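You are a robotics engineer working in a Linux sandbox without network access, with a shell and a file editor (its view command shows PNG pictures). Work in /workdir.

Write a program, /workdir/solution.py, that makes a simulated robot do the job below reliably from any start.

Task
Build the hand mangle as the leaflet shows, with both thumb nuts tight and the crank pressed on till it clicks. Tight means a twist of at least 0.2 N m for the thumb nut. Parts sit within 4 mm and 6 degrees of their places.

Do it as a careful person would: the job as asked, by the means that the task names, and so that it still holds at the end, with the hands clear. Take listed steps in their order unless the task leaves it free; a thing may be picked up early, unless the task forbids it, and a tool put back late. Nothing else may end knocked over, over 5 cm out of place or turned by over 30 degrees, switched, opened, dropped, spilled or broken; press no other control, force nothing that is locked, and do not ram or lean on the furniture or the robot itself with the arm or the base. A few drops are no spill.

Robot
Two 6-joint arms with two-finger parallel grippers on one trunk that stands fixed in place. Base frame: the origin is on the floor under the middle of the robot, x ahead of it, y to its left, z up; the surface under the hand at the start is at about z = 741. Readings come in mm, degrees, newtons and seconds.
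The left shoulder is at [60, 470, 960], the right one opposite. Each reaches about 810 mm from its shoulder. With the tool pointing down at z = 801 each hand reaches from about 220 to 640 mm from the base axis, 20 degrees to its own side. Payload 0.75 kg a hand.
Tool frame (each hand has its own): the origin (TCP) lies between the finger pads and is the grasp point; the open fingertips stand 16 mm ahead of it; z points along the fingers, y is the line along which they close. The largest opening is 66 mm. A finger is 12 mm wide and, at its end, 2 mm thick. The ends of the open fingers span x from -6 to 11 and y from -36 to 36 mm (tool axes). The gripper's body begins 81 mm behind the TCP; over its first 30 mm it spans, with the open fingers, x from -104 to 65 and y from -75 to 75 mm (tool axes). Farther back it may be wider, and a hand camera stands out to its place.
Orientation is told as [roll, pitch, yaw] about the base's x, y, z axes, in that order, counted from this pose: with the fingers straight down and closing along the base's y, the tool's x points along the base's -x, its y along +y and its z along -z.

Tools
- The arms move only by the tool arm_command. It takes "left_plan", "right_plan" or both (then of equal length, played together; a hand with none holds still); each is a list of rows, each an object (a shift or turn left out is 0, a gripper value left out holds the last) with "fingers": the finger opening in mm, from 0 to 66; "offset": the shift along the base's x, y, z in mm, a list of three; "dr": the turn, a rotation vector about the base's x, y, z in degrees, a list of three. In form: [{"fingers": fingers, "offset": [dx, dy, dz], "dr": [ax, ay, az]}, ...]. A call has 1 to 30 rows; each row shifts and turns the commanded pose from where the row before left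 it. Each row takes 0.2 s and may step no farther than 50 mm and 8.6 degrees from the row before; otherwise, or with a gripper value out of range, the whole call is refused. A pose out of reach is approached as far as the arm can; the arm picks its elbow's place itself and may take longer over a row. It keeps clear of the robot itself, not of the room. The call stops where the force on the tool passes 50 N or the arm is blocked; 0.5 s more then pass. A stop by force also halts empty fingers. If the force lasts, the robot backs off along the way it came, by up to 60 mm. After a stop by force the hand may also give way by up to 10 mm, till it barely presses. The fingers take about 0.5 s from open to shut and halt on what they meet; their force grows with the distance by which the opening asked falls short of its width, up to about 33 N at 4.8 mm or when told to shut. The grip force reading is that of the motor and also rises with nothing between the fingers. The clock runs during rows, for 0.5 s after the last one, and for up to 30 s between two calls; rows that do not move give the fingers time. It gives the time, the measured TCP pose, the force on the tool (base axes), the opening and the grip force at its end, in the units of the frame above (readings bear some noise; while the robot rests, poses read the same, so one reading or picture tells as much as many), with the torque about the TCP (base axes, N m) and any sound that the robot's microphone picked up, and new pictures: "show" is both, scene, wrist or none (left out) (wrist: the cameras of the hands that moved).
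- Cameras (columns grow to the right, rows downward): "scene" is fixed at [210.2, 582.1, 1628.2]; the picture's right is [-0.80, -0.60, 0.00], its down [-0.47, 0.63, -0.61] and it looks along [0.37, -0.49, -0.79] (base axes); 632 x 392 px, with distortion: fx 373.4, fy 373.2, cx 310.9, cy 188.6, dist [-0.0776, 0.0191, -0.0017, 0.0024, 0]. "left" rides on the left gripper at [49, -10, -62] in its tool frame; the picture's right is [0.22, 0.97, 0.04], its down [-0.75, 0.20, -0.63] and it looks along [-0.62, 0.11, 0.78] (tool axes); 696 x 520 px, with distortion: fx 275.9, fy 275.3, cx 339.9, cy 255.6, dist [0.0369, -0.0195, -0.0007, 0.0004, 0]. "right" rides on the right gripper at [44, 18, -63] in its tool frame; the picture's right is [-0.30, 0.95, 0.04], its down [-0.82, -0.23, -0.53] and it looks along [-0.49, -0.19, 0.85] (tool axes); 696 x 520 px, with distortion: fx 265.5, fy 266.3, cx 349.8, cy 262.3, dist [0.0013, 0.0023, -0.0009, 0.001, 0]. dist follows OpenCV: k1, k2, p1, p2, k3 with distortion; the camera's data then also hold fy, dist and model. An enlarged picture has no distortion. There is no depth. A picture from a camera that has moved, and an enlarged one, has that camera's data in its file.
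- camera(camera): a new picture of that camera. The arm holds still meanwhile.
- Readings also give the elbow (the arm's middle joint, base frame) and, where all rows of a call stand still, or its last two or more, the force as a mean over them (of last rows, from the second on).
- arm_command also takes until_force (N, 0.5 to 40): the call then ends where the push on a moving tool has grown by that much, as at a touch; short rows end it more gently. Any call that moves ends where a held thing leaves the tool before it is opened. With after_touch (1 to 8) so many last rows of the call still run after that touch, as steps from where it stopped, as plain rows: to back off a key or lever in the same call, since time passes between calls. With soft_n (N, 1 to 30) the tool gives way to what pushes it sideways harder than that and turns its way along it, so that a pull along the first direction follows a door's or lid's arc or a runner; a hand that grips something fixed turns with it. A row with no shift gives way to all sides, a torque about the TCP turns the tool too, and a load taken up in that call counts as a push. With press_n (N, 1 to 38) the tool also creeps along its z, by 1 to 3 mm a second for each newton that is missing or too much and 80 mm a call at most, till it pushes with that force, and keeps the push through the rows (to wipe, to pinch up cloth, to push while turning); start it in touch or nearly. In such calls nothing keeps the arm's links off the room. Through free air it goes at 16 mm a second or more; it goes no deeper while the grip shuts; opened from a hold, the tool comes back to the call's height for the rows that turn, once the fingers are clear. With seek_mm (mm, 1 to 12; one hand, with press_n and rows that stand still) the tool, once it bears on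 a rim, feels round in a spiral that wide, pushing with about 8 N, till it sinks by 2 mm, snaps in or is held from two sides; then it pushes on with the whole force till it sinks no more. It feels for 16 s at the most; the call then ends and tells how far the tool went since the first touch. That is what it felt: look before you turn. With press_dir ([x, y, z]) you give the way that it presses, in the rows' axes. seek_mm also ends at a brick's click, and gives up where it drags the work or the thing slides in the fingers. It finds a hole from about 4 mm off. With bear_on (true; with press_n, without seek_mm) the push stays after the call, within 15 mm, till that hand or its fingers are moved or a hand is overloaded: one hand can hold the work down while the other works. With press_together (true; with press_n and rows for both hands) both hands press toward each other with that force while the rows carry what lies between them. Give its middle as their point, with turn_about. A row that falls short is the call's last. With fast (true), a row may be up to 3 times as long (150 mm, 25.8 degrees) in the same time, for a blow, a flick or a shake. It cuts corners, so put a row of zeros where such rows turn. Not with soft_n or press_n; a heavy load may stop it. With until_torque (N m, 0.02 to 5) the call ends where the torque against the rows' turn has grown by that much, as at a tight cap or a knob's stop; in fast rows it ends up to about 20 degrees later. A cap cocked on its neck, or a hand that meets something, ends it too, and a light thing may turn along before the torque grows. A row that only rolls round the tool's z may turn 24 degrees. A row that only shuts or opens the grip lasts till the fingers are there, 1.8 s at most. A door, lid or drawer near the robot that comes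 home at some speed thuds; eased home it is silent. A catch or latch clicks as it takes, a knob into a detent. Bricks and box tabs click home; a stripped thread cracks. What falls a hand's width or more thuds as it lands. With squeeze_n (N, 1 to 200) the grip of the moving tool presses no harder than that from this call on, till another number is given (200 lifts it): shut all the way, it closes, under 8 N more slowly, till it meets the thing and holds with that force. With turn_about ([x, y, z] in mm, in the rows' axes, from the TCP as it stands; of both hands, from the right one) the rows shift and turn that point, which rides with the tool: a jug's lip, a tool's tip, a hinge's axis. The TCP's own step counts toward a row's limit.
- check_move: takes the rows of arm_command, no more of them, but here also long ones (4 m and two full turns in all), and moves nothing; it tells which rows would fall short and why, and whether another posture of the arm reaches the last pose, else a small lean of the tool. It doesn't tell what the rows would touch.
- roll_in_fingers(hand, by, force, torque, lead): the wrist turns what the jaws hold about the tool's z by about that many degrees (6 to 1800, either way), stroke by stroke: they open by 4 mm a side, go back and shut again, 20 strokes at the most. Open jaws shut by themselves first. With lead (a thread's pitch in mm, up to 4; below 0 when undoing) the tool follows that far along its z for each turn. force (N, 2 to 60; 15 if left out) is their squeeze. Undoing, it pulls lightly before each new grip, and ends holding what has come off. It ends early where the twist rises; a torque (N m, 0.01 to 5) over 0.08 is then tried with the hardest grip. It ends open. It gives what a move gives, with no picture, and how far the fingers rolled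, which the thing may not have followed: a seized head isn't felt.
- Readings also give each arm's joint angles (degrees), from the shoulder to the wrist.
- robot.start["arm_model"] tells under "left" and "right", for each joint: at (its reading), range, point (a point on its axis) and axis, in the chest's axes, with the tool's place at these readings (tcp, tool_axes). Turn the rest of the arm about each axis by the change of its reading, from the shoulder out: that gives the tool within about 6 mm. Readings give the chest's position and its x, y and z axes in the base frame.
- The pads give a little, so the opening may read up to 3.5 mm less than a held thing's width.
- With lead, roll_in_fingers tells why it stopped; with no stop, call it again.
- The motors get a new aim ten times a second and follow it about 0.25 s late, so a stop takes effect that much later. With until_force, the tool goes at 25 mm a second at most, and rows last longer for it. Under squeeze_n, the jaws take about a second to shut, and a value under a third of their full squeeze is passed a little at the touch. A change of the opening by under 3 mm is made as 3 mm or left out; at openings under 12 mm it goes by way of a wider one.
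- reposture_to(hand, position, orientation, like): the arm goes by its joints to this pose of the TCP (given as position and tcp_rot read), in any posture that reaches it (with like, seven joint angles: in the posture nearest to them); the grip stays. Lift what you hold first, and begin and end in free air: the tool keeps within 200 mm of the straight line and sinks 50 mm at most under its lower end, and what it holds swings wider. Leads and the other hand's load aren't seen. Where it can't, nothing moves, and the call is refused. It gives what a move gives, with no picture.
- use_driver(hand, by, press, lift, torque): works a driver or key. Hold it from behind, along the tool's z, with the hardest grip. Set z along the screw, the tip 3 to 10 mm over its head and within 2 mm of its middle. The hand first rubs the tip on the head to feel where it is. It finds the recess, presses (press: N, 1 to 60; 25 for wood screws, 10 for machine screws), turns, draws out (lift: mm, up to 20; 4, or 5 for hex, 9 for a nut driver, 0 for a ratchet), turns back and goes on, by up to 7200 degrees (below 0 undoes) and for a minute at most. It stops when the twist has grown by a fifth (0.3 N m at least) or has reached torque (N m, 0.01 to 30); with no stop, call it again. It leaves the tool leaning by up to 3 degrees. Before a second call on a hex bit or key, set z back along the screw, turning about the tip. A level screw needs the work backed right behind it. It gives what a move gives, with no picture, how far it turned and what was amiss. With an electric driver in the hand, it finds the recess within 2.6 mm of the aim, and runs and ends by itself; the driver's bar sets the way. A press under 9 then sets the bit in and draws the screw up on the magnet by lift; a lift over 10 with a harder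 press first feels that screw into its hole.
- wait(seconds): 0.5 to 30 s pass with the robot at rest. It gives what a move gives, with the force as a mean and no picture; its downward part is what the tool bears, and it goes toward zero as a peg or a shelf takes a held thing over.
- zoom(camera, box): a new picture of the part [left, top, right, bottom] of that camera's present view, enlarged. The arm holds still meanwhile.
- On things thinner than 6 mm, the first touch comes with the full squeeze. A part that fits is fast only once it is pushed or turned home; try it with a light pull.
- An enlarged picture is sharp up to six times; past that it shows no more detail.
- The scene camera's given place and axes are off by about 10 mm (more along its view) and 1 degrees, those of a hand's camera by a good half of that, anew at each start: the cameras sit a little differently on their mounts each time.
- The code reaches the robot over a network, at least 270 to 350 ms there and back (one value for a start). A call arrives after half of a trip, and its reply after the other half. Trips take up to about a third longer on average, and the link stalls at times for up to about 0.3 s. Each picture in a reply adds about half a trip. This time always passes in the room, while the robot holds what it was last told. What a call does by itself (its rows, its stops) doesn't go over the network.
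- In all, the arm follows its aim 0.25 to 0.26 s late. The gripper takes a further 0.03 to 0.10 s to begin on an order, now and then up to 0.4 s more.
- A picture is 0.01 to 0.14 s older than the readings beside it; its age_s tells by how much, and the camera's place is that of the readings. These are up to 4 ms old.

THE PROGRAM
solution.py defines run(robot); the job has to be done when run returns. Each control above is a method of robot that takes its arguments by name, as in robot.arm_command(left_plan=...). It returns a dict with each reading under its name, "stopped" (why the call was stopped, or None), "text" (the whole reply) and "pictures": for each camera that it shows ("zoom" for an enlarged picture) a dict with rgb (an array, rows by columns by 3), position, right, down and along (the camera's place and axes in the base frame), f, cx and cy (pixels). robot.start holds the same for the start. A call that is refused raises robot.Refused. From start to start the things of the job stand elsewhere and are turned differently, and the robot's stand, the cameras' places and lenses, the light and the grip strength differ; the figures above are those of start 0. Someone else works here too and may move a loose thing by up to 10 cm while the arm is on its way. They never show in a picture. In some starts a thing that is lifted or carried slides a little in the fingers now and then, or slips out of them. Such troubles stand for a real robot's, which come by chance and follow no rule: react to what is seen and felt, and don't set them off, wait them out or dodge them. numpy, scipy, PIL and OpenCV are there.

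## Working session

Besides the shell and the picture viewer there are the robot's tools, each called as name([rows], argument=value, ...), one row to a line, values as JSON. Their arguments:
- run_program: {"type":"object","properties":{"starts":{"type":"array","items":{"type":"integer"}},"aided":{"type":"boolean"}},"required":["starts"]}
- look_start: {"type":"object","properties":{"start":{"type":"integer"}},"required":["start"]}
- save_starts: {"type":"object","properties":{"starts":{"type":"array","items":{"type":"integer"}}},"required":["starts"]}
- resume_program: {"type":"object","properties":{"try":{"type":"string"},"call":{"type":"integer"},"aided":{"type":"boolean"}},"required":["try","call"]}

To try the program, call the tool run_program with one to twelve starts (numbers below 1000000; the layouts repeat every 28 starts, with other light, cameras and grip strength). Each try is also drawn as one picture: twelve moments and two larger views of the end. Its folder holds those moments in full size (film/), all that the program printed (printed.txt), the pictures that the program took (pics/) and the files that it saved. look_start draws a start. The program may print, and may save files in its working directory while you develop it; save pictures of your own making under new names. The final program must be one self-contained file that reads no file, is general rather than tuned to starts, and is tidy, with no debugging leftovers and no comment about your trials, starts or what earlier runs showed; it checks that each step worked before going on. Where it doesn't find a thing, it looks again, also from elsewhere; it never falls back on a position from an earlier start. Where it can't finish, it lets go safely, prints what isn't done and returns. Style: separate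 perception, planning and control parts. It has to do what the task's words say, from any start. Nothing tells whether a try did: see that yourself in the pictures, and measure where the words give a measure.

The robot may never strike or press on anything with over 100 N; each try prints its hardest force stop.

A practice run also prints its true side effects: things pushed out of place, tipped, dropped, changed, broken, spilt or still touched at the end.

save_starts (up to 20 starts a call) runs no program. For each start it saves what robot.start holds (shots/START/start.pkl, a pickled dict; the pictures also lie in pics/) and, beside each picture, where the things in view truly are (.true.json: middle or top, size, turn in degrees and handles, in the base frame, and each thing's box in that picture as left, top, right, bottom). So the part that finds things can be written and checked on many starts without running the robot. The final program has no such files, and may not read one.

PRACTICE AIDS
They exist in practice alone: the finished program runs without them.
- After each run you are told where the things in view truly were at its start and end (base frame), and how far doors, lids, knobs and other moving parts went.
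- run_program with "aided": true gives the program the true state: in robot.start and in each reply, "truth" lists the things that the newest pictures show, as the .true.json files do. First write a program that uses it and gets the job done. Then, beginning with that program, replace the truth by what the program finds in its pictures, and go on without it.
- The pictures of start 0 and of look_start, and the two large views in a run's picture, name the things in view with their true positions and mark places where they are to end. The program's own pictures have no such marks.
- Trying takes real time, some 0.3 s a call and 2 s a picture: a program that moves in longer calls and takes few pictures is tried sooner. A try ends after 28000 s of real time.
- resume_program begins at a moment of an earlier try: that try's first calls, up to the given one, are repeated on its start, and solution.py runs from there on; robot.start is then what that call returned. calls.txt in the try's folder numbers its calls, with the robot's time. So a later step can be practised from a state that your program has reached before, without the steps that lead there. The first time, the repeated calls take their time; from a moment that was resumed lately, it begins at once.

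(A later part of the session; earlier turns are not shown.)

```bash
cd /workdir; cat src/f1_plan.py; cat src/f3_route.py
```

```text
# =============================================================================
# Planning: clearance and grips
# =============================================================================

STANDOFF = 75.0
HEADROOM = 18.0


class Room:
    """What hands and carried parts have to keep clear of."""

    FAR = 25.0

    def __init__(self, scene, *without, extra=()):
        self.level = scene.level
        self.boards = [thing.solids[0] for thing in scene.things if thing.kind in BOARDS]
        self.bodies = [*STAND, *scene.bodies(*without), *extra]

    @classmethod
    def gaps(cls, centres, radii, solids):
        """For each set of balls, its least gap to the solids."""
        sets, count = centres.shape[:2]
        centres, radii = centres.reshape(-1, 3), np.tile(radii, sets)
        order = np.argsort(centres[:, 2] - radii)
        centres, radii = centres[order], radii[order]
        lows, highs = (centres - radii[:, None] - cls.FAR).T.copy(), (centres + radii[:, None] + cls.FAR).T.copy()
        gaps = np.full(sets, cls.FAR)
        for solid in solids:
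            low, high = solid.box
            n = np.searchsorted(lows[2], high[2])
            near = np.flatnonzero((lows[0, :n] < high[0]) & (highs[0, :n] > low[0]) & (lows[1, :n] < high[1]) & (highs[1, :n] > low[1]))
            if len(near):
                np.minimum.at(gaps, order[near] // count, solid.distance(centres[near]) - radii[near])
        return gaps

    def clearance(self, hand, tools, balls):
        """For each tool pose, how far the balls on it and the forearm keep from the bodies, and from the floors."""
        centres = (tools[:, :3, :3] @ balls[:, :3].T + tools[:, :3, 3:]).transpose(0, 2, 1)
        joints = hand.linkage.chain(hand.linkage.joints(tools))[1]
        forearm = joints[:, 3:4] + np.array([[0.15], [0.3], [0.5]]) * (joints[:, 2:3] - joints[:, 3:4])
        centres, radii = np.concatenate([centres, forearm], 1), np.r_[balls[:, 3], 34, 34, 34]
        floors = np.minimum((centres[..., 2] - radii).min(1) - self.level, self.gaps(centres, radii, self.boards))
        return self.gaps(centres, radii, self.bodies), floors


def shortfall(value, wanted, least):
    """A cost that is 0 at the wanted value, 1 at the least one and infinite below that."""
    return np.where(value < least, np.inf, (np.maximum(wanted - value, 0) / (wanted - least)) ** 2)


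def lean_of(directions):
    return np.arccos(np.clip(-directions[..., 2], -1, 1))


@lru_cache(maxsize=None)
def family_costs(gripper, kind):
    """What each family of grips costs by itself; infinite where the part is in the hand's way."""
    pinches, grips = kind.grips
    balls = np.array([gripper.balls(pinch.width + 8) for pinch in pinches])
    centres = balls[..., :3] @ grips[:, 0, :3, :3].transpose(0, 2, 1) + grips[:, :1, :3, 3]
    clear = Room.gaps(centres, balls[0, :, 3], kind.shape.solids) > 2
    return np.where(clear, [pinch.cost for pinch in pinches], np.inf)


@dataclass(eq=False)
class Stop:
    """A pose at which a part is taken or left, and the shift that takes it clear of there.

    play is how much wider than the part the fingers open; skew turns and tilts them against it.
    With a giver, that hand holds the part in the air for the other one, and each keeps to its side of the robot's middle.
    """
    pose: np.ndarray
    way: np.ndarray
    toll: float = 0.0
    seat: Seat = None
    play: float = 14.0
    skew: tuple = (0.0, 0.0)
    giver: Hand = None

    def opening(self, pinch):
        return float(np.clip(pinch.width + self.play, 13, WIDEST))

    def risk(self, pinch):
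        """What it costs that the fingers may not open wide enough, or not both meet their faces, askew as they are."""
        yaw, tilt = np.abs(self.skew)
        spans = pinch.width / np.cos(yaw) + 12 * np.tan(yaw) + 24 * tilt < WIDEST - 9
        return 12 * shortfall(2 * pinch.run - pinch.width * np.tan(yaw), 12, 7) if spans else np.inf

    def tools(self, grips):
        tools = self.pose @ grips
        if any(self.skew):
            tips = tools[:, :3] @ (PAD_MIDDLE, 0, FINGERTIP - 4, 1)
            tilts = Rotation.from_rotvec(self.skew[1] * unit(np.cross(Z, tools[:, :3, 1]))).as_matrix()
            tools[:, :3, 3] -= tips
            tools[:, :3] = spins(2, self.skew[0]) @ tilts @ tools[:, :3]
            tools[:, :3, 3] += tips
        return tools


class Grips:
    """The grips on a part by family and symmetry; those like one that has failed cost more.

    If the part is held, the last family is the present grip, which is judged mildly.
    """

    def __init__(self, scene, thing):
        self.kind, self.hands = thing.kind, list(scene.hands.values())
        self.pinches, self.poses = thing.kind.grips
        self.own = np.array([family_costs(hand.gripper, thing.kind) / 2 for hand in self.hands])
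        for grip in thing.failed_grips:
            apart = inverse(grip) @ self.poses
            self.own += 0.6 * ((norm(apart[..., :3, 3], axis=-1) < 12) & (np.trace(apart, axis1=2, axis2=3) > 2 + 2 * np.cos(20 * DEG))).any(1)
        self.holders = np.array([hand.held is thing for hand in self.hands])
        self.grace = np.r_[np.zeros(len(self.pinches)), 1]
        for hand in itertools.compress(self.hands, self.holders):
            self.pinches = [*self.pinches, hand.pinch]
            self.poses = np.r_[self.poses, [np.array(thing.kind.symmetries) @ inverse(thing.local)]]
            self.own = np.c_[self.own, np.where(self.holders, hand.pinch.cost / 2, np.inf)]

    def present(self):
        costs = np.full((*self.own.shape, self.poses.shape[1]), np.inf)
        costs[self.holders, -1, 0] = 0
        return np.concatenate(costs)

    def costs(self, stop, room=None):
        """What the grips cost at a stop, with a row for each hand and family; without a room only reach counts."""
        return np.concatenate([self._costs(hand, own, stop, room) for hand, own in zip(self.hands, self.own)])

    def _costs(self, hand, own, stop, room):
        costs = np.repeat(own[:, None] * (3 if stop.seat else 1), self.poses.shape[1], 1)
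        downward = self.poses[..., :3, :3].transpose(0, 1, 3, 2) @ -stop.pose[2, :3]
        costs[(downward[..., 2] < -0.05) | (np.abs(downward[..., 1]) > (1.1 if stop.seat else 0.5))] = np.inf
        if any(stop.skew):
            costs += [[stop.risk(pinch)] for pinch in self.pinches]
        if norm(stop.pose[:3, 3] - hand.linkage.shoulder) > 830 + self.kind.shape.radius:
            costs[:] = np.inf
        lifts = [shift(*(share * stop.way + HEADROOM * unit(stop.way))) for share in (1, 0.6, 0.2)]
        if room and stop.giver:
            room = copy(room)
            room.bodies = [*room.bodies, Solid(corners((0, 0, 0), (1000, -hand.linkage.shoulder[1], 2000)))]

        def reach(tools, families):
            slack = Linkage.slack(hand.posture(tools))
            good = slack > 0.2
            if good.any():
                others = np.array([lifts[0] @ tools[good], tools[good] @ shift(z=-STANDOFF)])
                slack[good] = np.minimum(slack[good], Linkage.slack(hand.posture(others)).min(0))
            slack += 0.4 * self.grace[families]
            view = lean_of(tools[:, :3, :3] @ unit(-hand.gripper.lens))
            reserve = 1 - hand.linkage.burden(hand.posture(tools), self.kind.mass)
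            return (3 * shortfall(slack, 1.7, 0.7) + 6 * shortfall(reserve, 0.12, -0.12)
                    + (lean_of(tools[:, :3, 2]) / (55 * DEG)) ** 2 + (view / (60 * DEG)) ** 4 + bool(stop.seat) * (view / (70 * DEG)) ** 12)

        def crowding(tools, families):
            gaps, openings = np.zeros((2, len(tools))), np.array([stop.opening(self.pinches[family]) for family in families])
            for opening in np.unique(openings):
                alike = tools[openings == opening]
                path = np.concatenate([alike @ shift(z=-back) for back in (0, 20, 45, STANDOFF)] + [lift @ alike for lift in lifts])
                gaps[:, openings == opening] = np.reshape(room.clearance(hand, path, hand.gripper.balls(opening)), (2, -1, len(alike))).min(1)
            bodies, floors = gaps + 2.5 * self.grace[families]
            return 4 * shortfall(bodies + 3 * bool(stop.seat), 12, 2) + 2 * shortfall(floors, 5, -1)

        for rule in (reach, crowding) if room else (reach,):
            left = np.isfinite(costs)
            if left.any():
                costs[left] += rule(stop.tools(self.poses[left]), np.nonzero(left)[0])
        return costs
# =============================================================================
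# Planning: routes through free air
# =============================================================================

def stride(linkage, postures):
    """The length of each step between postures, in mm, with turns counted at the rate that the arm allows."""
    tools = linkage.tool(np.asarray(postures))
    cosine = ((tools[1:, :3, :3] * tools[:-1, :3, :3]).sum((1, 2)) - 1) / 2
    return np.maximum(norm(np.diff(tools[:, :3, 3], axis=0), axis=1), np.arccos(np.clip(cosine, -1, 1)) * 50 / (8.6 * DEG))


def joint_line(a, b, hump=0.0):
    """Postures from a to b, with the shoulder raised by the hump half way."""
    shares = np.linspace(0, 1, int((np.abs(b - a) @ (600, 500, 400, 250, 250, 200) + 600 * hump) / 35) + 2)[:, None]
    return a + shares * (b - a) - hump * np.sin(np.pi * shares) * np.eye(6)[1]


def plan_route(scene, hand, start, end):
    """Postures that lead from one to another well clear of things, one for each row of a command."""
    unseen = [] if scene.things else [Solid(corners((200, -800, 0), (1000, 800, scene.level + 220)))]
    room, balls = Room(scene, hand.held, extra=scene.other(hand).solids + unseen), hand.bulk()
    heavy = bool(hand.held) and hand.held.kind in ROLLERS

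    def gaps(postures):
        return np.minimum(*room.clearance(hand, hand.tool_at(postures), balls))

    least = min(5.0, gaps(np.array([start, end])).min() - 1.5)
    stiffest = min(0.2, Linkage.slack(np.array([start, end])).min() - 0.05)

    def cost(postures):
        if Linkage.slack(postures).min() < stiffest:
            return np.inf
        risk = 1 + 40 * shortfall(gaps(postures), Room.FAR, least)
        overload = np.interp(hand.linkage.burden(postures[:-1], hand.held.kind.mass), (0.92, 0.94, 0.96), (0, 0.02, 0.5)) if heavy else 0
        hoisting = np.sum(overload * np.maximum(-np.diff(postures[:, 1]), 0))
        return (stride(hand.linkage, postures) + 1e-6) @ np.maximum(risk[1:], risk[:-1]) + 1e5 * hoisting

    def exits(q):
        tool = hand.tool_at(q)
        inward = unit((hand.linkage.shoulder - tool[:3, 3]) * (1, 1, 0))
        ways = [q[None]] + [joint_line(q, q - angle * DEG * np.eye(6)[1]) for angle in (10, 20, 35)]
        slants = [unit(steepness * Z - X) for steepness in (0, 1, 4) if heavy]
        for way, length in itertools.product((Z, -tool[:3, 2], unit(Z + inward), inward, *slants), (20, 50, 120, 200)[not heavy:]):
            ways.append(hand.posture(np.array([shift(*way * step) @ tool for step in np.linspace(0, length, length // 20 + 1)])))
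        for flex, tuck in itertools.product((-12, 0), (25, 45)) if heavy else ():
            tucked = q + np.array([0, 0, flex, 0, tuck, 0]) * DEG
            ways += [np.r_[joint_line(q, tucked), joint_line(tucked, tucked + np.array([0, -20, bend, 0, 0, 0]) * DEG)] for bend in (10, 30)]
        return [(price, way) for price, way in zip(map(cost, ways), ways) if np.isfinite(price)]

    options = []
    for (out_cost, out), (in_cost, into), hump in itertools.product(exits(start), exits(end), np.array([0, 12, 25, 40]) * DEG):
        between = joint_line(out[-1], into[-1], hump)
        options.append((out_cost + in_cost + stride(hand.linkage, between).sum(), out_cost + in_cost, out, between, into))
    best, route = np.inf, None
    for bound, ends, out, between, into in sorted(options, key=lambda option: option[0]):
        if bound > best - 100:
            break
        total = ends + cost(between)
        if total < best:
            best, route = total, np.r_[out, between, into[::-1]]
    if route is None:
        raise Trouble(f'the {hand.name} arm finds no free route')
    pace = np.clip(2 * gaps(route), 16, 45)
    times = stride(hand.linkage, route) / np.minimum(pace[1:], pace[:-1])
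    ticks = np.r_[0, np.cumsum(np.maximum(times, np.abs(np.diff(route[:, 2])) / (0.14 * (route[1:, 2] - 10 * DEG))))]
    rows = np.linspace(0, ticks[-1], int(ticks[-1]) + 2)[1:]
    return np.transpose([np.interp(rows, ticks, angles) for angles in route.T])


def plan_vantage(scene, shot, tool, points):
    """A pose near this one from which the camera sees the points past the held part, as this picture shows that."""
    hand = shot.hand
    steps = np.array([(far * np.cos(angle), far * np.sin(angle), up)
                      for far, angle, up in itertools.product((25, 45, 70), np.arange(12) * np.pi / 6, (0, 30))])
    tools = np.array([shift(*step) @ tool for step in steps])
    then = hand.tool_at(shot.reading)
    held = hand.held.kind.shape.placed(then @ hand.held.local)
    seen = [shot.shows(apply(then @ inverse(T), points), held).mean() for T in tools]
    gaps = np.minimum(*Room(scene, hand.held).clearance(hand, tools, hand.bulk()))
    costs = norm(steps, axis=1) / 300 - seen + shortfall(gaps, 15, 7) + shortfall(Linkage.slack(hand.posture(tools)), 1.5, 0.8)
    return tools[costs.argmin()] if np.isfinite(costs.min()) else tool


def plan_views(scene, hand, thing, distance, count):
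    """Poses from which a hand's camera sees a thing from some distance, from sides as different as can be."""
    if not count:
        return []
    tools = np.array([leaning(0, 0, 0, *angles) for angles in itertools.product(range(0, 360, 30), (10, 35, 60), range(0, 360, 45))])
    rays = (tools @ hand.camera.local)[:, :3, :3] @ unit((0, -0.3, 1))
    eyes = thing.middle - distance * rays
    tools[:, :3, 3] = eyes - (tools @ hand.camera.local)[:, :3, 3]
    good = (Linkage.slack(hand.posture(tools)) > 0.6) & (lean_of(rays) < 55 * DEG)
    if good.any():
        good[good] = np.minimum(*Room(scene, hand.held).clearance(hand, tools[good], hand.bulk())) > 20
    screens, points = scene.bodies(thing), apply(thing.pose, thing.kind.shape.core)
    merits = np.array([1 - np.any([solid.hides(points, eye, -1) for solid in screens], 0).mean() for eye in eyes[good]])
    views, taken = [], [unit(thing.middle - hand.camera.pose[:3, 3])]
    for _ in range(min(count, good.sum())):
        best = (merits - (rays[good] @ np.transpose(taken)).max(1)).argmax()
        views.append(tools[good][best])
        taken.append(rays[good][best])
    return views
```

```bash
cd /workdir; cat src/f2_plan.py
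```

```text
# =============================================================================
# Planning: carrying parts, by way of the table where one grip won't do
# =============================================================================

class FloorMap:
    """For each cell of the table, the height of the floor and how far it runs on level and free."""

    CELL = 3.0
    LOW, SIZE = np.array([150, -750]), (500, 230)

    def __init__(self, scene, bodies):
        self.height = np.zeros(self.SIZE, np.float32)
        for solid in (scene.the(kind).solids[0] for kind in FLOORS):
            self._paint(solid, solid.box[1][2])
        for solid in bodies:
            self._paint(solid, 0)
        self.free = sum(self.CELL * cv2.distanceTransform(np.uint8(self.height == height), cv2.DIST_L2, 5)
                        for height in np.unique(self.height)[1:])

    def _paint(self, solid, height):
        cells = np.rint((solid.vertices[:, :2] - self.LOW) / self.CELL).astype(np.int32)
        cv2.fillConvexPoly(self.height, cv2.convexHull(cells), float(height))

    def cells(self, points):
        cells = np.clip(np.rint((points[..., :2] - self.LOW) / self.CELL).astype(int), 0, np.array(self.SIZE[::-1]) - 1)
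        return cells[..., 1], cells[..., 0]


def footprint(points):
    """Points that cover the shadow of a set of points."""
    hull = points[ConvexHull(points[:, :2]).vertices] * (1, 1, 0)
    rim = np.concatenate([np.linspace(a, b, int(norm(b - a) / 12) + 1, endpoint=False) for a, b in zip(hull, np.roll(hull, 1, 0))])
    return np.concatenate([hull.mean(0) + share * (rim - hull.mean(0)) for share in (1, 0.6, 0.2)])


def free_stops(scene, thing, bodies):
    """Poses in which a part can be put down: for each turn of it, the roomiest one in each patch of the table."""
    kind = thing.kind
    chocks = [scene.the(LEFT_BOARD).solids[0]] if kind.shape.radius < 60 else []
    floor = FloorMap(scene, [*bodies, *chocks])
    patches = np.array(list(itertools.product(range(230, 680, 56), range(-616, 616, 56), [0])))
    places = patches[:, None] + np.array(list(itertools.product(range(0, 56, 14), range(0, 56, 14), [0])))
    stops = []
    for number, down in enumerate(kind.downs[1:] if kind is POST else kind.downs[:1 if thing.tilt < 0.7 else None]):
        for yaw in np.arange(0, kind.span(down) - 0.01, (15 if kind.shape.radius > 60 else 30) * DEG):
            rest = turn(Z, yaw) @ kind.rest(down)
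            free = floor.free[floor.cells(places[:, :, None] + footprint(apply(rest, kind.shape.vertices)))].min(2)
            for patch, gaps in zip(places, free):
                if gaps.max() >= 12:
                    place = patch[gaps.argmax()]
                    toll = 5 + 2 * shortfall(gaps.max(), 30, 12) + 3 * bool(number)
                    stops.append(Stop(shift(*place[:2], floor.height[floor.cells(place)]) @ rest, 12 * Z, toll))
    return stops


def meeting_stops(scene, kind):
    """Poses in which a part can be handed over."""
    turns = [turn(X, pitch * DEG) @ turn(Z, yaw) for pitch in range(-45, 46, 15) for yaw in (0, np.pi) if kind.waist]
    return [Stop(shift(*(330, 0, scene.level + 260) - apply(T, kind.waist)) @ T, Z, 7, giver=hand) for T in turns for hand in scene.hands.values()]


@dataclass
class Carry:
    """One pick and put: grip is the tool's pose on the part, goal the part's pose as it is left."""
    hand: Hand
    pinch: Pinch
    grip: np.ndarray
    source: Stop
    stop: Stop
    goal: np.ndarray

    def tool(self, T):
        """The tool's pose for taking the part where it has this pose."""
        return T @ inverse(self.source.pose) @ self.source.tools(self.grip[None])[0]


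def origins(thing):
    """The ways to take a part from where it lies: squarely, with little play, or askew."""
    way = thing.lift * Z
    skews = [skew for skew in itertools.product((0, -20, 20, -38, 38), (0, -12, 12, -22, 22)) if any(skew)]
    return [Stop(thing.pose, way), Stop(thing.pose, way, 2, play=7),
            *(Stop(thing.pose, way, 5 + (yaw / 20) ** 2 + (tilt / 12) ** 2, None, 18 + 0.4 * abs(yaw), (yaw * DEG, tilt * DEG))
              for yaw, tilt in skews)]


class Access:
    """The cheapest way to take a part in some room: its cost, and the balls that the hand sweeps."""

    def __init__(self, scene, thing, room):
        grips, self.cost, self.balls = Grips(scene, thing), np.inf, np.zeros((1, 4))
        for stop in origins(thing):
            costs = grips.costs(stop, room) + stop.toll if stop.toll < self.cost else self.cost
            if np.min(costs) < self.cost:
                hand, family, symmetry = np.unravel_index(costs.argmin(), (2, *grips.poses.shape[:2]))
                tool, balls = stop.tools(grips.poses[family])[symmetry], grips.hands[hand].gripper.balls(stop.opening(grips.pinches[family]))
                self.balls = np.concatenate([np.c_[apply(tool, balls[:, :3] - back * Z), balls[:, 3]] for back in (0, STANDOFF / 2, STANDOFF)])
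                self.cost = costs.min()

    def barred_by(self, solids):
        return Room.gaps(self.balls[None, :, :3], self.balls[:, 3], solids)[0] < 8


def plan_carries(scene, thing, goals, future=(), goal_room=None, direct=False):
    """The cheapest carries that bring a part to one of the goals.

    The search is a shortest path over stops; a stop's clearance is only worked out once a path leads through it.
    Given solids that will be there in future, the part is first put down clear of them.
    """
    grips, room, later = Grips(scene, thing), Room(scene, thing), Room(scene, thing, extra=future)
    starts = origins(thing)[:1 if thing.holder else None]
    stops, first, last = [*starts, *goals], len(starts), len(starts) + len(goals)
    exact = {0: grips.present()} if thing.holder else {}
    detour = bool(future) or bool(not direct and thing.holder and thing.holder.skew > 7 * DEG)
    costs = []

    def cheapest(most):
        table, tolls = np.array(costs), np.array([stop.toll for stop in stops])
        gives = np.repeat([[stop.giver is hand for hand in grips.hands] for stop in stops], len(grips.pinches), 1)
        taking, leaving = np.where(gives, np.inf, table), np.where(gives[:, ::-1], np.inf, table)
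        reached = np.where(np.arange(len(stops)) < first, tolls, np.inf)
        paths, best = [[] for _ in stops], (np.inf, [])
        for length in range(most):
            sources = (reached[:, None] + taking).argmin(0)
            totals = reached[sources] + taking[sources, np.arange(table.shape[1])] + leaving
            reached = np.where(gives.any(1) & bool(future and not length), np.inf, totals.min(1) + tolls)
            paths = [paths[sources[way]] + [(sources[way], way, end)] for end, way in enumerate(totals.argmin(1))]
            end = first + reached[first:last].argmin()
            if length >= detour and reached[end] < best[0]:
                best = (reached[end], paths[end])
            reached[:last] = np.inf
        return best

    def search(most):
        costs.extend(exact[n].min(1) if n in exact else grips.costs(stops[n]).min(1) + 0.4 for n in range(len(costs), len(stops)))
        while True:
            cost, path = cheapest(most)
            unchecked = {n for source, _, end in path for n in (source, end)} - set(exact)
            if not unchecked:
                return cost, path
            for n in unchecked:
                exact[n] = grips.costs(stops[n], room if n < first else (goal_room or room) if n < last else later)
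                costs[n] = exact[n].min(1)

    cost, path = search(1)
    if not direct and cost > np.min(costs[:first]) + np.min(costs[first:]) + 6:
        stops += free_stops(scene, thing, later.bodies) + meeting_stops(scene, thing.kind)
        if thing.kind is LONG_ROLLER and not thing.holder:
            stops.append(Stop(turn(Z, np.pi, thing.pose[:3, 3]) @ thing.pose, 15 * Z, 4))
        cost, path = search(4)
    carries = []
    for source, way, end in path:
        hand, family = divmod(way, len(grips.pinches))
        taken, left = (grips.poses[family, exact[n][way].argmin()] for n in (source, end))
        carries.append(Carry(grips.hands[hand], grips.pinches[family], taken, stops[source], stops[end], stops[end].pose @ left @ inverse(taken)))
    return carries


def plan_aside(scene, thing):
    """The best carry of a held part to anywhere on the table, or to just above it if the fingers stand out too far.

    If need be, a part that has swung in the fingers comes down aslant, so that the table turns it back.
    """
    stops, swing = free_stops(scene, thing, Room(scene, thing).bodies), thing.holder.grip @ thing.local
    for rise, share in ((0, 0), (8, 0), (4, 0.3), (6, 0.6), (16, 0), (8, 1)):
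        slant = blend(np.eye(4), swing, share)
        dip = norm(apply(slant - np.eye(4), thing.kind.shape.vertices), axis=1).max()
        goals = [replace(stop, pose=shift(z=rise) @ stop.pose @ slant, way=stop.way + dip * Z) for stop in stops]
        for carry in plan_carries(scene, thing, goals, direct=True):
            return carry
    raise Trouble(f'there is no room to put the {thing.kind.name} down')


def plan_drag(scene, thing):
    """The nearer hand, its tool's pose against a part with the shut fingertips on top, and a shift that brings that into better reach."""
    hand = min(scene.hands.values(), key=lambda hand: norm(hand.linkage.shoulder - thing.middle))
    room, out = Room(scene, thing), (thing.middle - hand.linkage.shoulder) * (1, 1, 0)
    floor, shadow, pull = FloorMap(scene, room.bodies), footprint(thing.skin), unit(out) * np.sign(450 - norm(out))
    leans = np.array([leaning(0, 0, 0, np.arctan2(out[1], out[0]) / DEG + aside, *angles) @ shift(-PAD_MIDDLE, 0, -FINGERTIP)
                      for aside, *angles in itertools.product((0, -12, 12), range(-24, 61, 4), range(0, 360, 30))])
    spots = [] if thing.kind in (POST, *ROLLERS) else [thing.middle + ahead * pull for ahead in (-6, 0.4 * thing.kind.shape.radius)]
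    for spot, length, angle in itertools.product(spots, (80, 55, 30), (0, 25, -25, 50, -50)):
        plumb, way = spot + np.arange(40, -20, -0.5)[:, None] * Z, length * apply(turn(Z, angle * DEG), pull)
        inside = plumb[np.min([solid.distance(plumb) for solid in thing.solids], 0) < 0]
        heights = floor.height[floor.cells(shadow + np.linspace(0, way, 9)[:, None])]
        if len(inside) and ((heights <= heights[0]) & (heights > 0))[:, heights[0] > 0].all():
            tools = shift(*inside[0]) @ leans
            gaps = np.min([room.clearance(hand, shift(*share * way) @ tools, hand.gripper.balls(13)) for share in (0, 0.5, 1)], (0, 1))
            costs = (shortfall(Linkage.slack(hand.posture(tools)), 1.5, 0.6) + shortfall(gaps, 15, 2)
                     + lean_of(tools[:, :3, 2]) + lean_of(tools[:, :3, :3] @ unit(-hand.gripper.lens)))
            if np.isfinite(costs.min()):
                return hand, inverse(thing.pose) @ tools[costs.argmin()], way
    return None, None, None


def seat_stops(base, seat):
    return [Stop(base @ seat.place @ entry, base[:3, :3] @ (seat.way - entry[:3, 3]), norm(rotation_vector(entry)) / 2, seat, 5)
            for entry in seat.entries]


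def plan_base_shift(scene):
    """Where to slide the base so that the arms reach all round it and can press the crank on, and the loose parts that lie in its way."""
    base = scene.the(BASE)
    loose = [thing for thing in scene.things if thing.loose]
    room = Room(scene, *(thing for thing in scene.things if thing.kind not in FIXTURES))
    floor, points = FloorMap(scene, room.bodies), footprint(BASE.shape.vertices)
    least = min(floor.free[floor.cells(apply(base.pose, points))].min(), 9)
    into_table = inverse(scene.the(TABLE).pose)
    walled_in = [Access(scene, thing, room) for thing in loose if Access(scene, thing, Room(scene, *loose)).cost > 10]

    def strain(T):
        left, right = (apply(inverse(T), hand.linkage.shoulder) for hand in scene.hands.values())
        excess = [(norm(left - (-POST_X, POST_Y, 430)) - 595) / 20, (norm(right - (POST_X, POST_Y, 430)) - 595) / 25,
                  (norm(left[:2] - (0, AXLE_Y)) - 560) / 18, (120 - apply(into_table @ T, (0, -65, 0))[1]) / 25, (-right[1] - 430) / 25]
        return (np.maximum(excess, 0) ** 2).sum()

    def hindrance(T):
        return 8 * sum(access.barred_by(BASE.shape.placed(T)) for access in walled_in)

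    options = []
    for x, y, yaw in itertools.product(range(-200, 41, 10), range(-80, 161, 10), np.arange(-24, 25, 4) * DEG):
        T = moved(base.pose, np.array([x, y, 0, 0, 0, yaw]), base.pose[:3, 3])
        if floor.free[floor.cells(apply(T, points))].min() >= least:
            options.append((strain(T) + 2 + np.hypot(x, y) / 100 + abs(yaw) * 3, T))
    best = (strain(base.pose) + hindrance(base.pose), base.pose, [])
    for cost, T in sorted(options, key=lambda option: option[0]):
        if cost > best[0]:
            break
        way = np.concatenate([apply(blend(base.pose, T, share), points) for share in (0.25, 0.5, 0.75)])
        if floor.free[floor.cells(way)].min() >= least - FloorMap.CELL:
            lane = base_lane(base.pose, T)
            blocking = [thing for thing in loose if lane.distance(apply(thing.pose, thing.kind.shape.skin)).min() < 0]
            best = min(best, (cost + hindrance(T) + 0.6 * len(blocking), T, blocking), key=lambda option: option[0])
    return best[1:]


def base_lane(*poses):
    """The space that the base needs to slide between these poses."""
    return Solid(np.concatenate([apply(T, corners((-156, -78, -20), (156, 72, 60))) for T in poses]))


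def plan_base_grips(scene, goal):
    """For each hand, a carry that holds the base by the pedestal on its side; if one can't, the other draws it nearer by a pillar."""
    base = scene.the(BASE)
    grips, source = Grips(scene, base), Stop(base.pose, Z)

    def holding(number, x, T, *others):
        hands = [solid.placed(other.tool(base.pose)) for other in others for solid in other.hand.gripper.solids(WIDEST)]
        room, stop = Room(scene, base, extra=hands), Stop(T, Z)
        costs = (grips.costs(source, room) + grips.costs(stop, Room(scene, base))).reshape(2, -1)[number]
        costs[[pinch.point[0] != x for pinch in grips.pinches]] = np.inf
        best = costs.argmin()
        return [Carry(grips.hands[number], grips.pinches[best], grips.poses[best, 0], source, stop, T)] if np.isfinite(costs[best]) else []

    left = holding(0, -POST_X, goal)
    right = holding(1, POST_X, goal, *left)
    if left and right:
        return left + right
    way = (goal - base.pose)[:3, 3]
    nearer = shift(*unit(way) * min(norm(way), 60)) @ base.pose
    single = holding(0, -PILLAR_X, nearer) if left else holding(1, PILLAR_X, nearer)
    if not single:
        raise Trouble('no hand can take hold of the base')
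    return single


def plan_brace(scene, hand):
    """The pose, against the base, in which the shut fingertips of a hand bear on a front corner of its plate."""
    corner = shift(-POST_X * np.sign(hand.linkage.shoulder[1]), -40, 12)
    holds = np.array([corner @ leaning(0, 0, 0, *angles) @ shift(-PAD_MIDDLE, 0, -FINGERTIP)
                      for angles in itertools.product(range(0, 360, 20), (15, 25, 35, 45), range(0, 360, 30))])
    path = [scene.the(BASE).pose @ holds @ shift(z=-back) for back in (0, 25, STANDOFF)]
    costs = shortfall(Linkage.slack(hand.posture(np.array(path))).min(0), 2, 0.7) + (lean_of(holds[:, :3, 2]) / (30 * DEG)) ** 2
    room = Room(scene, scene.the(BASE), extra=scene.the(BASE).solids[1:] + scene.other(hand).solids)
    good = np.isfinite(costs)
    if good.any():
        costs[good] += 4 * shortfall(np.min([room.clearance(hand, tools[good], hand.gripper.balls(13))[0] for tools in path], 0), 18, 6)
    if np.isinf(costs.min()):
        raise Trouble(f"the {hand.name} hand can't hold the base down")
    return holds[costs.argmin()]


def plan_stroke(scene, nut):
    """The hand that turns a nut best, and its tool's poses through a clockwise stroke, against the nut's middle."""
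    room, best = Room(scene, nut), (0, None, None)
    for hand, lean in itertools.product(scene.hands.values(), range(-40, 41, 4)):
        grip = shift(z=3) @ leaning(0, 0, 0, 0, lean) @ shift(z=6 - FINGERTIP)
        grips = np.array([turn(Z, -angle * DEG) @ grip for angle in range(0, 600, 8)])
        tools = shift(*nut.middle) @ grips
        postures = hand.posture(tools)
        good = (Linkage.slack(postures) > 0.8) & (np.abs(np.gradient(postures, axis=0)).max(1) < 20 * DEG)
        if good.any():
            good[good] = room.clearance(hand, tools[good], hand.gripper.balls(45))[0] > 4
        for first, end in np.flatnonzero(np.diff(np.r_[0, good, 0])).reshape(-1, 2):
            spare = max(end - first - 28, 0) // 2
            stroke = grips[first + spare:end - spare]
            best = max(best, (len(stroke) / (15 + abs(lean)), hand, stroke), key=lambda option: option[0])
    if not best[0]:
        raise Trouble('no hand can turn the thumb nut')
    return best[1:]


def swing_of(crank):
    """The angle of the fitted crank against hanging down."""
    return np.arctan2(-crank.local[1, 2], crank.local[2, 2])


def plan_swing(scene, crank):
    """A carry that turns the fitted crank as far toward hanging down as one grip allows, and the angle by which it does."""
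    grips, room = Grips(scene, crank), Room(scene, crank)
    angles = np.linspace(0, -swing_of(crank), int(abs(swing_of(crank)) / (15 * DEG)) + 2)
    stops = [Stop(crank.pose @ turn(X, angle), crank.pose[:3, 0], seat=crank.seat) for angle in angles]
    costs = np.cumsum([grips.costs(stop, room)[:, 0] for stop in stops], 0)
    last = np.isfinite(costs.min(1)).sum() - 1
    if last < 1:
        raise Trouble('no hand can turn the crank')
    own = 3 * np.nan_to_num(grips.own.ravel(), posinf=0)
    hand, family = divmod((costs[last] / (last + 1) - own).argmin(), len(grips.pinches))
    return Carry(grips.hands[hand], grips.pinches[family], grips.poses[family, 0], stops[0], stops[last], stops[last].pose), angles[last]
```

```bash
cd /workdir; cat src/g1_servo.py src/g2_arm.py src/h2_fasten.py; sed -n 84,96p src/e3_scene.py
```

```text
# =============================================================================
# Control: moving the arms
# =============================================================================

class Servo:
    """Learns how far the soft joints trail their command, and commands them so that they end where they should.

    A joint trails by its sag under the arm's and the load's weight, by its play against the way it last moved, and by
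    a rest that holds till it turns back. A Kalman filter tracks these, and the error of the command as it is counted here.
    """

    GIVE = np.array([1.3, 0.44, 0.35, 3.0, 1.2, 3.0]) * DEG
    SCATTER = np.array([0.07, 0.16, 0.16, 0.08, 0.1, 0.08]) * DEG
    REST = np.arange(18, 24)

    def __init__(self, linkage, q):
        self.linkage = linkage
        sag, play = [0, 0.16, 0.16, 0.75, 0.45, 2.0], [0.11, 0.58, 0.42, 0.17, 0.2, 0.16]
        self.state = np.r_[np.zeros(6), sag, play, np.zeros(7)] * DEG
        self.covariance = np.diag((0.25 * self.state) ** 2)
        self.heading = np.zeros(6)
        self.command, self.mass = None, 0.0
        self.restart(q)

    def _terms(self, q):
        """The matrix that turns the state into each joint's lag."""
        own, load = self.linkage.weights(q)
        friction = np.r_[1, 0.5 + 0.115 * abs(own[1] + self.state[-1] * load[1]), 1, 1, 1, 1]
        return np.c_[np.zeros((6, 6)), np.diag(own), -np.diag(friction * self.heading), np.eye(6), self.GIVE * load]

    def _forget(self, index, doubts):
        self.covariance[index, :] = self.covariance[:, index] = 0
        self.covariance[index, index] = np.square(doubts)

    def _fade(self, keep):
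        self.state[self.REST] *= keep
        self.covariance[self.REST] *= keep[:, None]
        self.covariance[:, self.REST] *= keep
        self.covariance[self.REST, self.REST] += (1 - keep ** 2) * self.SCATTER ** 2

    def restart(self, q):
        """Works the commanded pose out anew from a posture, after a call that has changed it by itself."""
        self.command = self.linkage.tool(q - self._terms(q) @ self.state)
        self._forget(np.arange(6), errors(5, 0.8))

    def carry(self, mass):
        self.state[-1] = self.mass = mass
        self._forget([-1], 0.3 * mass)

    @property
    def aim(self):
        """The posture in which the arm would rest in free air."""
        q = self.linkage.joints(self.command)
        return q + self._terms(q + self._terms(q) @ self.state) @ self.state

    def rows(self, postures):
        """The rows of an arm command that lead from the aim through these postures."""
        rows, before = [], self.aim
        for q in postures:
            turned = ((q - before) * self.heading <= 0) & (np.abs(q - before) > 0.06 * DEG)
            self.heading = np.where(turned, np.sign(q - before), self.heading)
            q = np.where((q - before) * self.heading > 0, q, before)
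            self._fade(~turned * np.exp(-norm(q - before) / (25 * DEG)))
            command = self.linkage.tool(q - self._terms(q) @ self.state)
            step = twist_between(self.command, command, self.command[:3, 3])
            pieces = int(max(norm(step[:3]) / 49.5, norm(step[3:]) / (8.5 * DEG))) + 1
            rows += pieces * [{'offset': (step[:3] / pieces).tolist(), 'dr': (step[3:] / pieces / DEG).tolist()}]
            self.covariance[:3, :3] += np.eye(3) * (0.012 + 0.002 * norm(step[:3]))
            self.covariance[3:6, 3:6] += np.eye(3) * (0.03 * DEG) ** 2
            self.command, before = command, q
        return rows

    def learn(self, q):
        """Takes in the posture at which a move through free air has ended; an odd one counts for less, but casts doubt on the command."""
        to_joints = np.linalg.solve(self.linkage.jacobian(q, self.command[:3, 3]),
                                    block_diag(np.eye(3), self.command[:3, :3]))
        terms = np.c_[to_joints, self._terms(q)[:, 6:]]
        noise = to_joints * errors(0.33, 0.12)
        spread = terms @ self.covariance @ terms.T + noise @ noise.T
        surprise = wrap(q - self.aim)
        oddness = max(1, surprise @ np.linalg.solve(spread, surprise) / 20)
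        spread *= oddness ** 2
        gain = np.linalg.solve(spread, terms @ self.covariance).T
        self.state += gain @ surprise
        self.covariance -= gain @ spread @ gain.T
        self.command = shift(*self.state[:3]) @ self.command @ pose(rotation=rotation_matrix(self.state[3:6]))
        self.state[:6] = 0
        if oddness > 2:
            self.covariance[:6, :6] += np.diag(errors(3, 1) ** 2)
class Arm:
    """Moves one hand, and keeps the scene told of it."""

    ROWS = 30

    def __init__(self, robot, scene, hand, pair):
        self.robot, self.scene, self.hand, self.pair = robot, scene, hand, pair
        self.reading = hand.joints.reading
        self.servo = Servo(hand.linkage, self.reading)
        self.home = leaning(280, np.sign(hand.linkage.shoulder[1]) * 500, 1100, 0, 0)
        self.reply = self.shot = None
        self.clicked = self.shut = False

    @property
    def other(self):
        return next(arm for arm in self.pair if arm is not self)

    def take_in(self, reply):
        hand = self.hand
        self.reply, self.reading = reply, hand.linkage.joints(tool_reading(reply, hand.name))
        hand.opening = reply[hand.name + '_gripper_width']
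        hand.follow(self.reading)
        if reply['stopped']:
            self.servo.restart(self.reading)

    def command(self, plans, **until):
        """Plays plans; returns True if they were ended early, which is a trouble but at a click or a given condition."""
        try:
            reply = self.robot.arm_command(**plans, **until)
        except self.robot.Refused as refusal:
            for arm in self.pair:
                arm.servo.restart(arm.reading)
            raise Trouble(f'a move is refused: {refusal}') from refusal
        for arm in self.pair:
            arm.take_in(reply)
        click = any(sound in str(reply.get('heard')) for sound in ('snap', 'click'))
        self.clicked |= click
        if reply['stopped'] and not click and (not until or 'limit' in reply['stopped']):
            raise Lost(reply['stopped'])
        if self.hand.emptied:
            raise Lost(f'the {self.hand.held.kind.name} has slipped out of the fingers')
        return bool(reply['stopped'])

    def send(self, rows, **until):
        return any(self.command({self.hand.name + '_plan': rows[first:first + self.ROWS]}, **until) for first in range(0, len(rows), self.ROWS))

    @property
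    def aim(self):
        """The pose in which the tool would rest in free air."""
        return self.hand.tool_at(self.servo.aim)

    def line(self, tools, pace):
        """Postures that lead straight from pose to pose, by about pace mm each, as far as the arm reaches."""
        path = [self.aim]
        for tool in tools:
            start = path[-1]
            twist = twist_between(start, tool, start[:3, 3])
            count = int(max(norm(twist[:3]), 150 * norm(twist[3:])) / pace) + 1
            path += [blend(start, tool, (step + 1) / count) for step in range(count)]
        postures = self.hand.posture(np.array(path))
        slack = Linkage.slack(postures)
        for first in np.flatnonzero(slack < min(slack[0] - 0.1, -0.1))[:1]:
            postures[first:] = postures[first - 1]
        return postures[1:]

    def about_tool(self, moves):
        """The postures for poses given against the aim; a mere roll leaves all joints but the last at rest."""
        linkage, offsets = self.hand.linkage, self.hand.joints.offsets
        return linkage.joints(linkage.tool(self.servo.aim + offsets) @ moves) - offsets

    def follow(self, postures):
        """Goes through these postures; with a load too heavy for the shoulder to lift, the hand tilts a little instead."""
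        linkage, q, postures = self.hand.linkage, self.servo.aim, np.array(postures)
        if linkage.burden(q, self.servo.mass) > 0.95:
            axes, _, tool = linkage.chain(q)
            tilt = np.linalg.solve(linkage.jacobian(q, tool[:3, 3]), np.r_[0, 0, 0, axes[1]])
            lowest = np.maximum.accumulate(np.maximum(postures[:, 1], q[1]))
            postures += np.outer(lowest - postures[:, 1], tilt / tilt[1])
        self.send(self.servo.rows(postures))

    def push(self, *tools, pace=7):
        """Aims at these poses in turn, though the hand may be in touch with something."""
        self.follow(self.line(tools, pace))

    def glide(self, *tools, pace=15):
        """Goes straight through free air."""
        self.push(*tools, pace=pace)
        self.servo.learn(self.reading)

    def run_up(self, tool, onward):
        """Comes to a pose with each joint already moving as it will onward, so that its play is taken up."""
        *postures, last = self.line([shift(*-4 * onward) @ tool], 8)
        end = self.hand.posture(tool)
        back = last - 0.35 * DEG * np.sign(end - last)
        self.follow([*postures, back, *np.linspace(back, end, 4)])
        self.servo.learn(self.reading)

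    def travel(self, tool, short_by=0):
        """Goes to a pose by a free route, or till it is within some distance of it and can still lift its load."""
        route = plan_route(self.scene, self.hand, self.servo.aim, self.hand.posture(tool))
        if short_by:
            far = norm((self.hand.tool_at(route) - tool)[:, :3, 3], axis=1) >= short_by
            route = route[:len(np.trim_zeros(far & (self.hand.linkage.burden(route, self.servo.mass) < 0.9), 'b'))]
        if len(route):
            self.send(self.servo.rows(route))
            self.servo.learn(self.reading)

    def park(self):
        if norm((self.hand.tool.pose - self.home)[:3, 3]) > 30:
            self.travel(self.home)

    def relax(self):
        """Stops pressing on whatever the hand touches."""
        self.send(self.servo.rows([self.reading]))

    def press(self, tool, point, way, force):
        """Presses one way with a point of the tool, harder and harder, up to a force or a click.

        Each soft joint is aimed as far beyond the tool's pose as its share of the load asks, so that the tool doesn't twist.
        """
        q = self.hand.posture(tool)
        give = Servo.GIVE * (way @ self.hand.linkage.jacobian(q, point)[:3]) / 1000
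        for load in np.arange(4, force, 3):
            if self.clicked or -way @ self.reply[self.hand.name + '_ft_force'] > force:
                break
            self.follow(np.linspace(self.servo.aim, q + load * give, 5)[1:])

    def fingers(self, opening):
        self.shut = not opening
        if abs(opening - self.hand.opening) > 2:
            self.send([{'fingers': opening}])

    def snap(self):
        name = self.hand.name
        self.shot = Shot(self.hand, self.robot.camera(camera=name)['pictures'][name])
        self.reading = self.shot.reading
        self.hand.follow(self.reading)
        return self.shot

    def look(self, *wanted):
        """Takes a picture into the scene, and makes sure that these things are where they should be."""
        for thing in self.scene.observe(self.snap(), *wanted):
            raise Lost(f"the {self.hand.name} camera doesn't show the {thing.kind.name} in its place")
# =============================================================================
# Control: fastening
# =============================================================================

TIGHT = 0.3


def bears_twist(arm, nut):
    """Turns the held nut on by small steps, and tells whether it then stands against the wanted twist."""
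    for _ in range(4):
        if arm.hand.opening < 20:
            break
        arm.send(arm.servo.rows(arm.about_tool([turn(-arm.aim[2, :3], 3 * DEG, apply(inverse(arm.aim), nut.middle))])), until_torque=2 * TIGHT)
        if arm.hand.opening > 20 and arm.reply[arm.hand.name + '_torque'][2] >= TIGHT:
            return True
    return False


def turn_once(arm, nut, stroke):
    """Gives a nut one stroke; returns True if it has got tight, and else goes back for the next."""
    scene, hand = arm.scene, arm.hand
    scene.sway()
    scene.estimate.loosen({nut: 1}, nut.middle, freedom(nut.middle, (0, 0, 2)))
    arm.look(nut, scene.the(BASE))
    start = shift(*nut.middle) @ stroke[0]
    if norm((hand.tool.pose - start)[:3, 3]) > 3:
        arm.glide(shift(z=18) @ start)
        arm.glide(start, pace=7)
    postures = arm.about_tool(inverse(stroke[0]) @ shift(z=-0.7) @ stroke)
    arm.fingers(0)
    if abs(hand.opening - NUT.pinches[0].width) < 3 and arm.send(arm.servo.rows(postures[1:]), until_torque=TIGHT) and bears_twist(arm, nut):
        return True
    arm.fingers(45)
    arm.follow(postures[norm(postures - arm.reading, axis=1).argmin()::-1])
    return False


def screw_down(arm, nut, stroke):
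    """Turns a nut stroke by stroke till it is tight."""
    arm.fingers(WIDEST)
    arm.scene.sway()
    arm.travel(shift(*nut.middle) @ stroke[0], short_by=50)
    arm.look(nut)
    arm.travel(shift(*nut.middle) @ stroke[0])
    try:
        tight = any(turn_once(arm, nut, stroke) for _ in range(500 // len(stroke)))
    finally:
        let_go(arm, 45, 45)
    arm.look(nut)
    if not tight:
        raise Trouble("a thumb nut doesn't get tight")
    nut.fast = True


def swing(arm, crank, carry, angle):
    """Turns the fitted crank about its axle by this angle."""
    start = swing_of(crank)
    if not reach_for(arm, crank, carry):
        return
    grip(arm, crank, carry)
    hold = inverse(crank.pose) @ arm.hand.tool.pose
    arm.push(*(crank.pose @ turn(X, step) @ hold for step in np.linspace(0, angle + wrap(start - swing_of(crank)), 12)))
    arm.relax()
    before, after = (apply(T, (PAD_MIDDLE, 0, FINGERTIP - carry.pinch.depth))[1:] for T in (hold, inverse(crank.pose) @ arm.hand.tool.pose))
    crank.local = crank.local @ turn(X, np.arctan2(*before) - np.arctan2(*after))
    arm.scene.unsettle(crank, 0.5)
    let_go(arm, carry.stop.opening(carry.pinch))
    arm.look(crank)
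            skew, touch = hand.skew, apply(thing.local @ hand.grip, (PAD_MIDDLE, 0, FINGERTIP - hand.pinch.depth))
            thing.local = shift(y=-touch[1]) @ turn(unit(np.cross((thing.local @ hand.grip)[:3, 1], Y)), skew, touch) @ thing.local
            self.unsettle(thing, min(skew / (8 * DEG), 1.3))
            hand.wedged = False

    def release(self, hand, T, seat=None):
        """From now on the held thing rests near this pose, on the table or in a seat."""
        thing = hand.held
        self.estimate.hand_over(thing, self.the(BASE) if seat else self.top)
        hand.held, thing.holder, thing.seat = None, None, seat
        thing.local, thing.lift = inverse(thing.parent.pose) @ T, max(thing.lift, seat.way[2] if seat else 0)
        self.unsettle(thing, 0.4)
```

```bash
cd /workdir; sed -n 1,184p src/e2_hand.py; grep -n "STAND" -A3 src/b1_robot.py | head -20
```

```text
# =============================================================================
# Perception: the scene as the robot knows it
# =============================================================================

def tool_reading(reply, name):
    return pose(reply[name + '_position'], Rotation.from_euler('xyz', reply[name + '_tcp_rot'], degrees=True).as_matrix() @ DOWNWARD)


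def camera_reading(data):
    return pose(data['position'], Rotation.from_matrix(np.transpose([data['right'], data['down'], data['along']])).as_matrix())


class Hand:
    """Where a hand and its camera truly are, given the readings of its arm."""

    OFFSETS = np.array([1.0, 0.5, 0.5, 2.7, 2.0, 2.3]) * DEG
    WOBBLE = errors(0.8, 0.15)

    def __init__(self, name, start, estimate):
        self.name, self.estimate = name, estimate
        self.linkage = Linkage(np.add(start['arm_model'][name]['point'][1], start['chest position']))
        reading = tool_reading(start, name)
        self.mount = inverse(reading) @ camera_reading(start['pictures'][name])
        stand = estimate.add(Frame(None, shift(*self.linkage.shoulder)), errors(3, (0.45, 0.45, 0)))
        self.joints = estimate.add(Joints(stand, self.linkage, self.linkage.joints(reading)), self.OFFSETS)
        self.tool = estimate.add(Frame(self.joints, np.eye(4)), self.WOBBLE)
        self.camera = estimate.add(Frame(self.tool, self.mount), errors((4, 4, 7), 0.45))
        self.gripper = Gripper(self.mount)
        self.opening = start[name + '_gripper_width']
        self.held = self.grip = self.pinch = None
        self.wedged = False
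        self.paint = np.zeros(3)

    def follow(self, reading):
        """Takes in a new reading of the posture."""
        keep = np.exp(-norm(reading - self.joints.reading) / (40 * DEG))
        self.estimate.fade(self.tool, keep, self.WOBBLE)
        self.tool.local = blend(np.eye(4), self.tool.local, keep)
        self.joints.reading = reading

    def posture(self, tool):
        """The reading at which the tool truly has this pose."""
        return self.linkage.joints(inverse(self.joints.footing) @ tool @ inverse(self.tool.local)) - self.joints.offsets

    def tool_at(self, reading):
        return self.joints.footing @ self.linkage.tool(reading + self.joints.offsets) @ self.tool.local

    @property
    def skew(self):
        """The angle between the pads and the faces that they hold."""
        return angle_between((self.held.local @ self.grip)[:3, 1], Y)

    @property
    def emptied(self):
        return bool(self.held) and self.opening < 0.4 * self.pinch.width

    def bulk(self):
        """Balls that cover the hand and what it holds, in the tool's frame."""
        load = apply(self.held.local, self.held.kind.shape.surface) if self.held else np.zeros((0, 3))
        return np.r_[self.gripper.balls(self.opening), np.pad(load, ((0, 0), (0, 1)))]

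    @property
    def solids(self):
        return [solid.placed(self.tool.pose) for solid in self.gripper.solids(self.opening)]

    def screens(self):
        """The fingers in the camera's frame."""
        return [finger.placed(inverse(self.camera.local)) for finger in self.gripper.fingers(self.opening, 1.0)]

    def align_camera(self, pictures):
        """Finds how the camera sits from the fingers, which alone stay sharp in the mean of several pictures."""
        mean = dict(pictures[0], rgb=np.mean([data['rgb'] for data in pictures], 0, np.float32).astype(np.uint8))
        tool = self.tool.pose
        fit = fit_pose([Picture(mean, self.camera.pose)], self.gripper.outline(self.opening), tool, tool[:3, 3],
                       self.estimate.freedom(self.tool, self.camera, tool[:3, 3]))
        if fit.match < 0.6:
            raise Trouble(f"the {self.name} camera doesn't show its fingers")
        self.estimate.absorb(self.tool, self.camera, fit, errors(0.15, 0.25))
        self.gripper = Gripper(self.camera.local)


class Shot(Picture):
    """A picture from a hand's camera."""

    def __init__(self, hand, data):
        self.hand = hand
        self.reading = hand.linkage.joints(camera_reading(data) @ inverse(hand.mount))
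        super().__init__(data, None, hand.screens())
        self.fits = {}
        self.renew()

    def renew(self):
        self.camera = self.hand.tool_at(self.reading) @ self.hand.camera.local

    @contextmanager
    def moment(self):
        """Puts the estimate of the hand back for a while to the posture in which the picture was taken."""
        now = self.hand.joints.reading
        self.hand.follow(self.reading)
        self.renew()
        yield
        self.renew()
        self.hand.follow(now)

    def sight(self, shape, T):
        """How well it would show a placed shape."""
        points = apply(T, corners(shape.vertices.min(0), shape.vertices.max(0)))
        return self.shows(points).mean() * self.focal[0] / norm(self.eye - points.mean(0))


class Thing(Frame):
    """A thing in the scene; it comes clear when it is raised by its lift.

    It is fast once screwed or clicked on, and missed when a picture or a grip has failed to find it in its place.
    """

    def __init__(self, kind, parent, T):
        super().__init__(parent, inverse(parent.pose) @ T)
        self.kind = kind
        self.seat = self.holder = self.origin = None
        self.fast = self.missed = False
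        self.failed_grips = []
        self.lift = 30 if kind is POST else 15

    @property
    def loose(self):
        return self.kind not in FLAT and self.seat is None

    @property
    def middle(self):
        return apply(self.pose, self.kind.shape.middle)

    @property
    def tilt(self):
        """Its angle against the way in which it usually lies."""
        return min(angle_between((self.pose @ S)[:3, :3] @ self.kind.downs[0], -Z) for S in self.kind.symmetries)

    @property
    def misfit(self):
        """How far it sits from its seat's place, as a share of what is allowed.

        A nut may still stand high, the pan less than others; what is threaded on a post can only seem to be a little aside or low.
        """
        place = self.kind.alike(self.seat.place, self.local)
        twist = twist_between(place, self.local, place[:3, 3])
        axle = place[:3, :3] @ self.kind.axle
        twist[2] += {NUT: -1, PAN: 1.3}.get(self.kind, 0) * np.clip(twist[2], 0, 8)
        if self.seat.guide is POST:
            twist[:3] *= (0.5, 0.5, 1 if twist[2] > 0 else 0.35)
        return max(norm(twist[:3]) / 4, norm(twist[3:] - twist[3:] @ axle * axle) / max(6 * DEG, 3 / self.kind.shape.radius))

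    @property
    def solids(self):
        return self.kind.shape.placed(self.pose)

    @property
    def skin(self):
        return apply(self.pose, self.kind.shape.skin)

    def correct(self, error):
        axle = self.kind.axle
        super().correct(np.r_[error[:3], error[3:] - error[3:] @ axle * axle])

    def guises(self):
        """Poses that it may have instead: swung round between the pads or on its axle, or like one that it was mistaken for."""
        if self.holder:
            return [self.parent.pose @ turn(Y, angle * DEG, (PAD_MIDDLE, 0, 10)) @ self.local for angle in range(-90, 91, 12)]
        if self.seat:
            return [self.pose @ turn(X, angle * DEG) for angle in range(12, 360, 12) if self.kind is CRANK]
        return [self.pose @ likeness for likeness in self.kind.likenesses]

    def leeway(self):
        """Columns of twists by which it may move all at once: in the fingers, in its seat or on the table."""
        middle, sway = self.middle, min(8.0, 500 / self.kind.shape.radius)
        if self.holder:
            tool = self.holder.tool.pose
            basis = freedom(middle, (4, 2, 4), (sway / 2, 9, sway / 2), apply(tool, (PAD_MIDDLE, 0, 10)), tool)
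        elif self.seat:
            basis = freedom(middle, 2.5, np.array([0.4, 0.4, 0.8]) * sway)
        else:
            basis = freedom(middle, (8, 8, 1.5 * self.loose), np.array([0.3 * self.loose, 0.3 * self.loose, 1]) * sway)
        axle = self.pose[:3, :3] @ self.kind.axle
        basis[3:] -= np.outer(axle, axle @ basis[3:])
        return basis
9:STAND = [Solid(corners((-200, -700, 765), (183, 700, 835)))] + [Solid(corners((0, y - 65, 835), (125, y + 65, 1020))) for y in (-470, 470)]
10-
11-
12-def spins(axis, angles):
```

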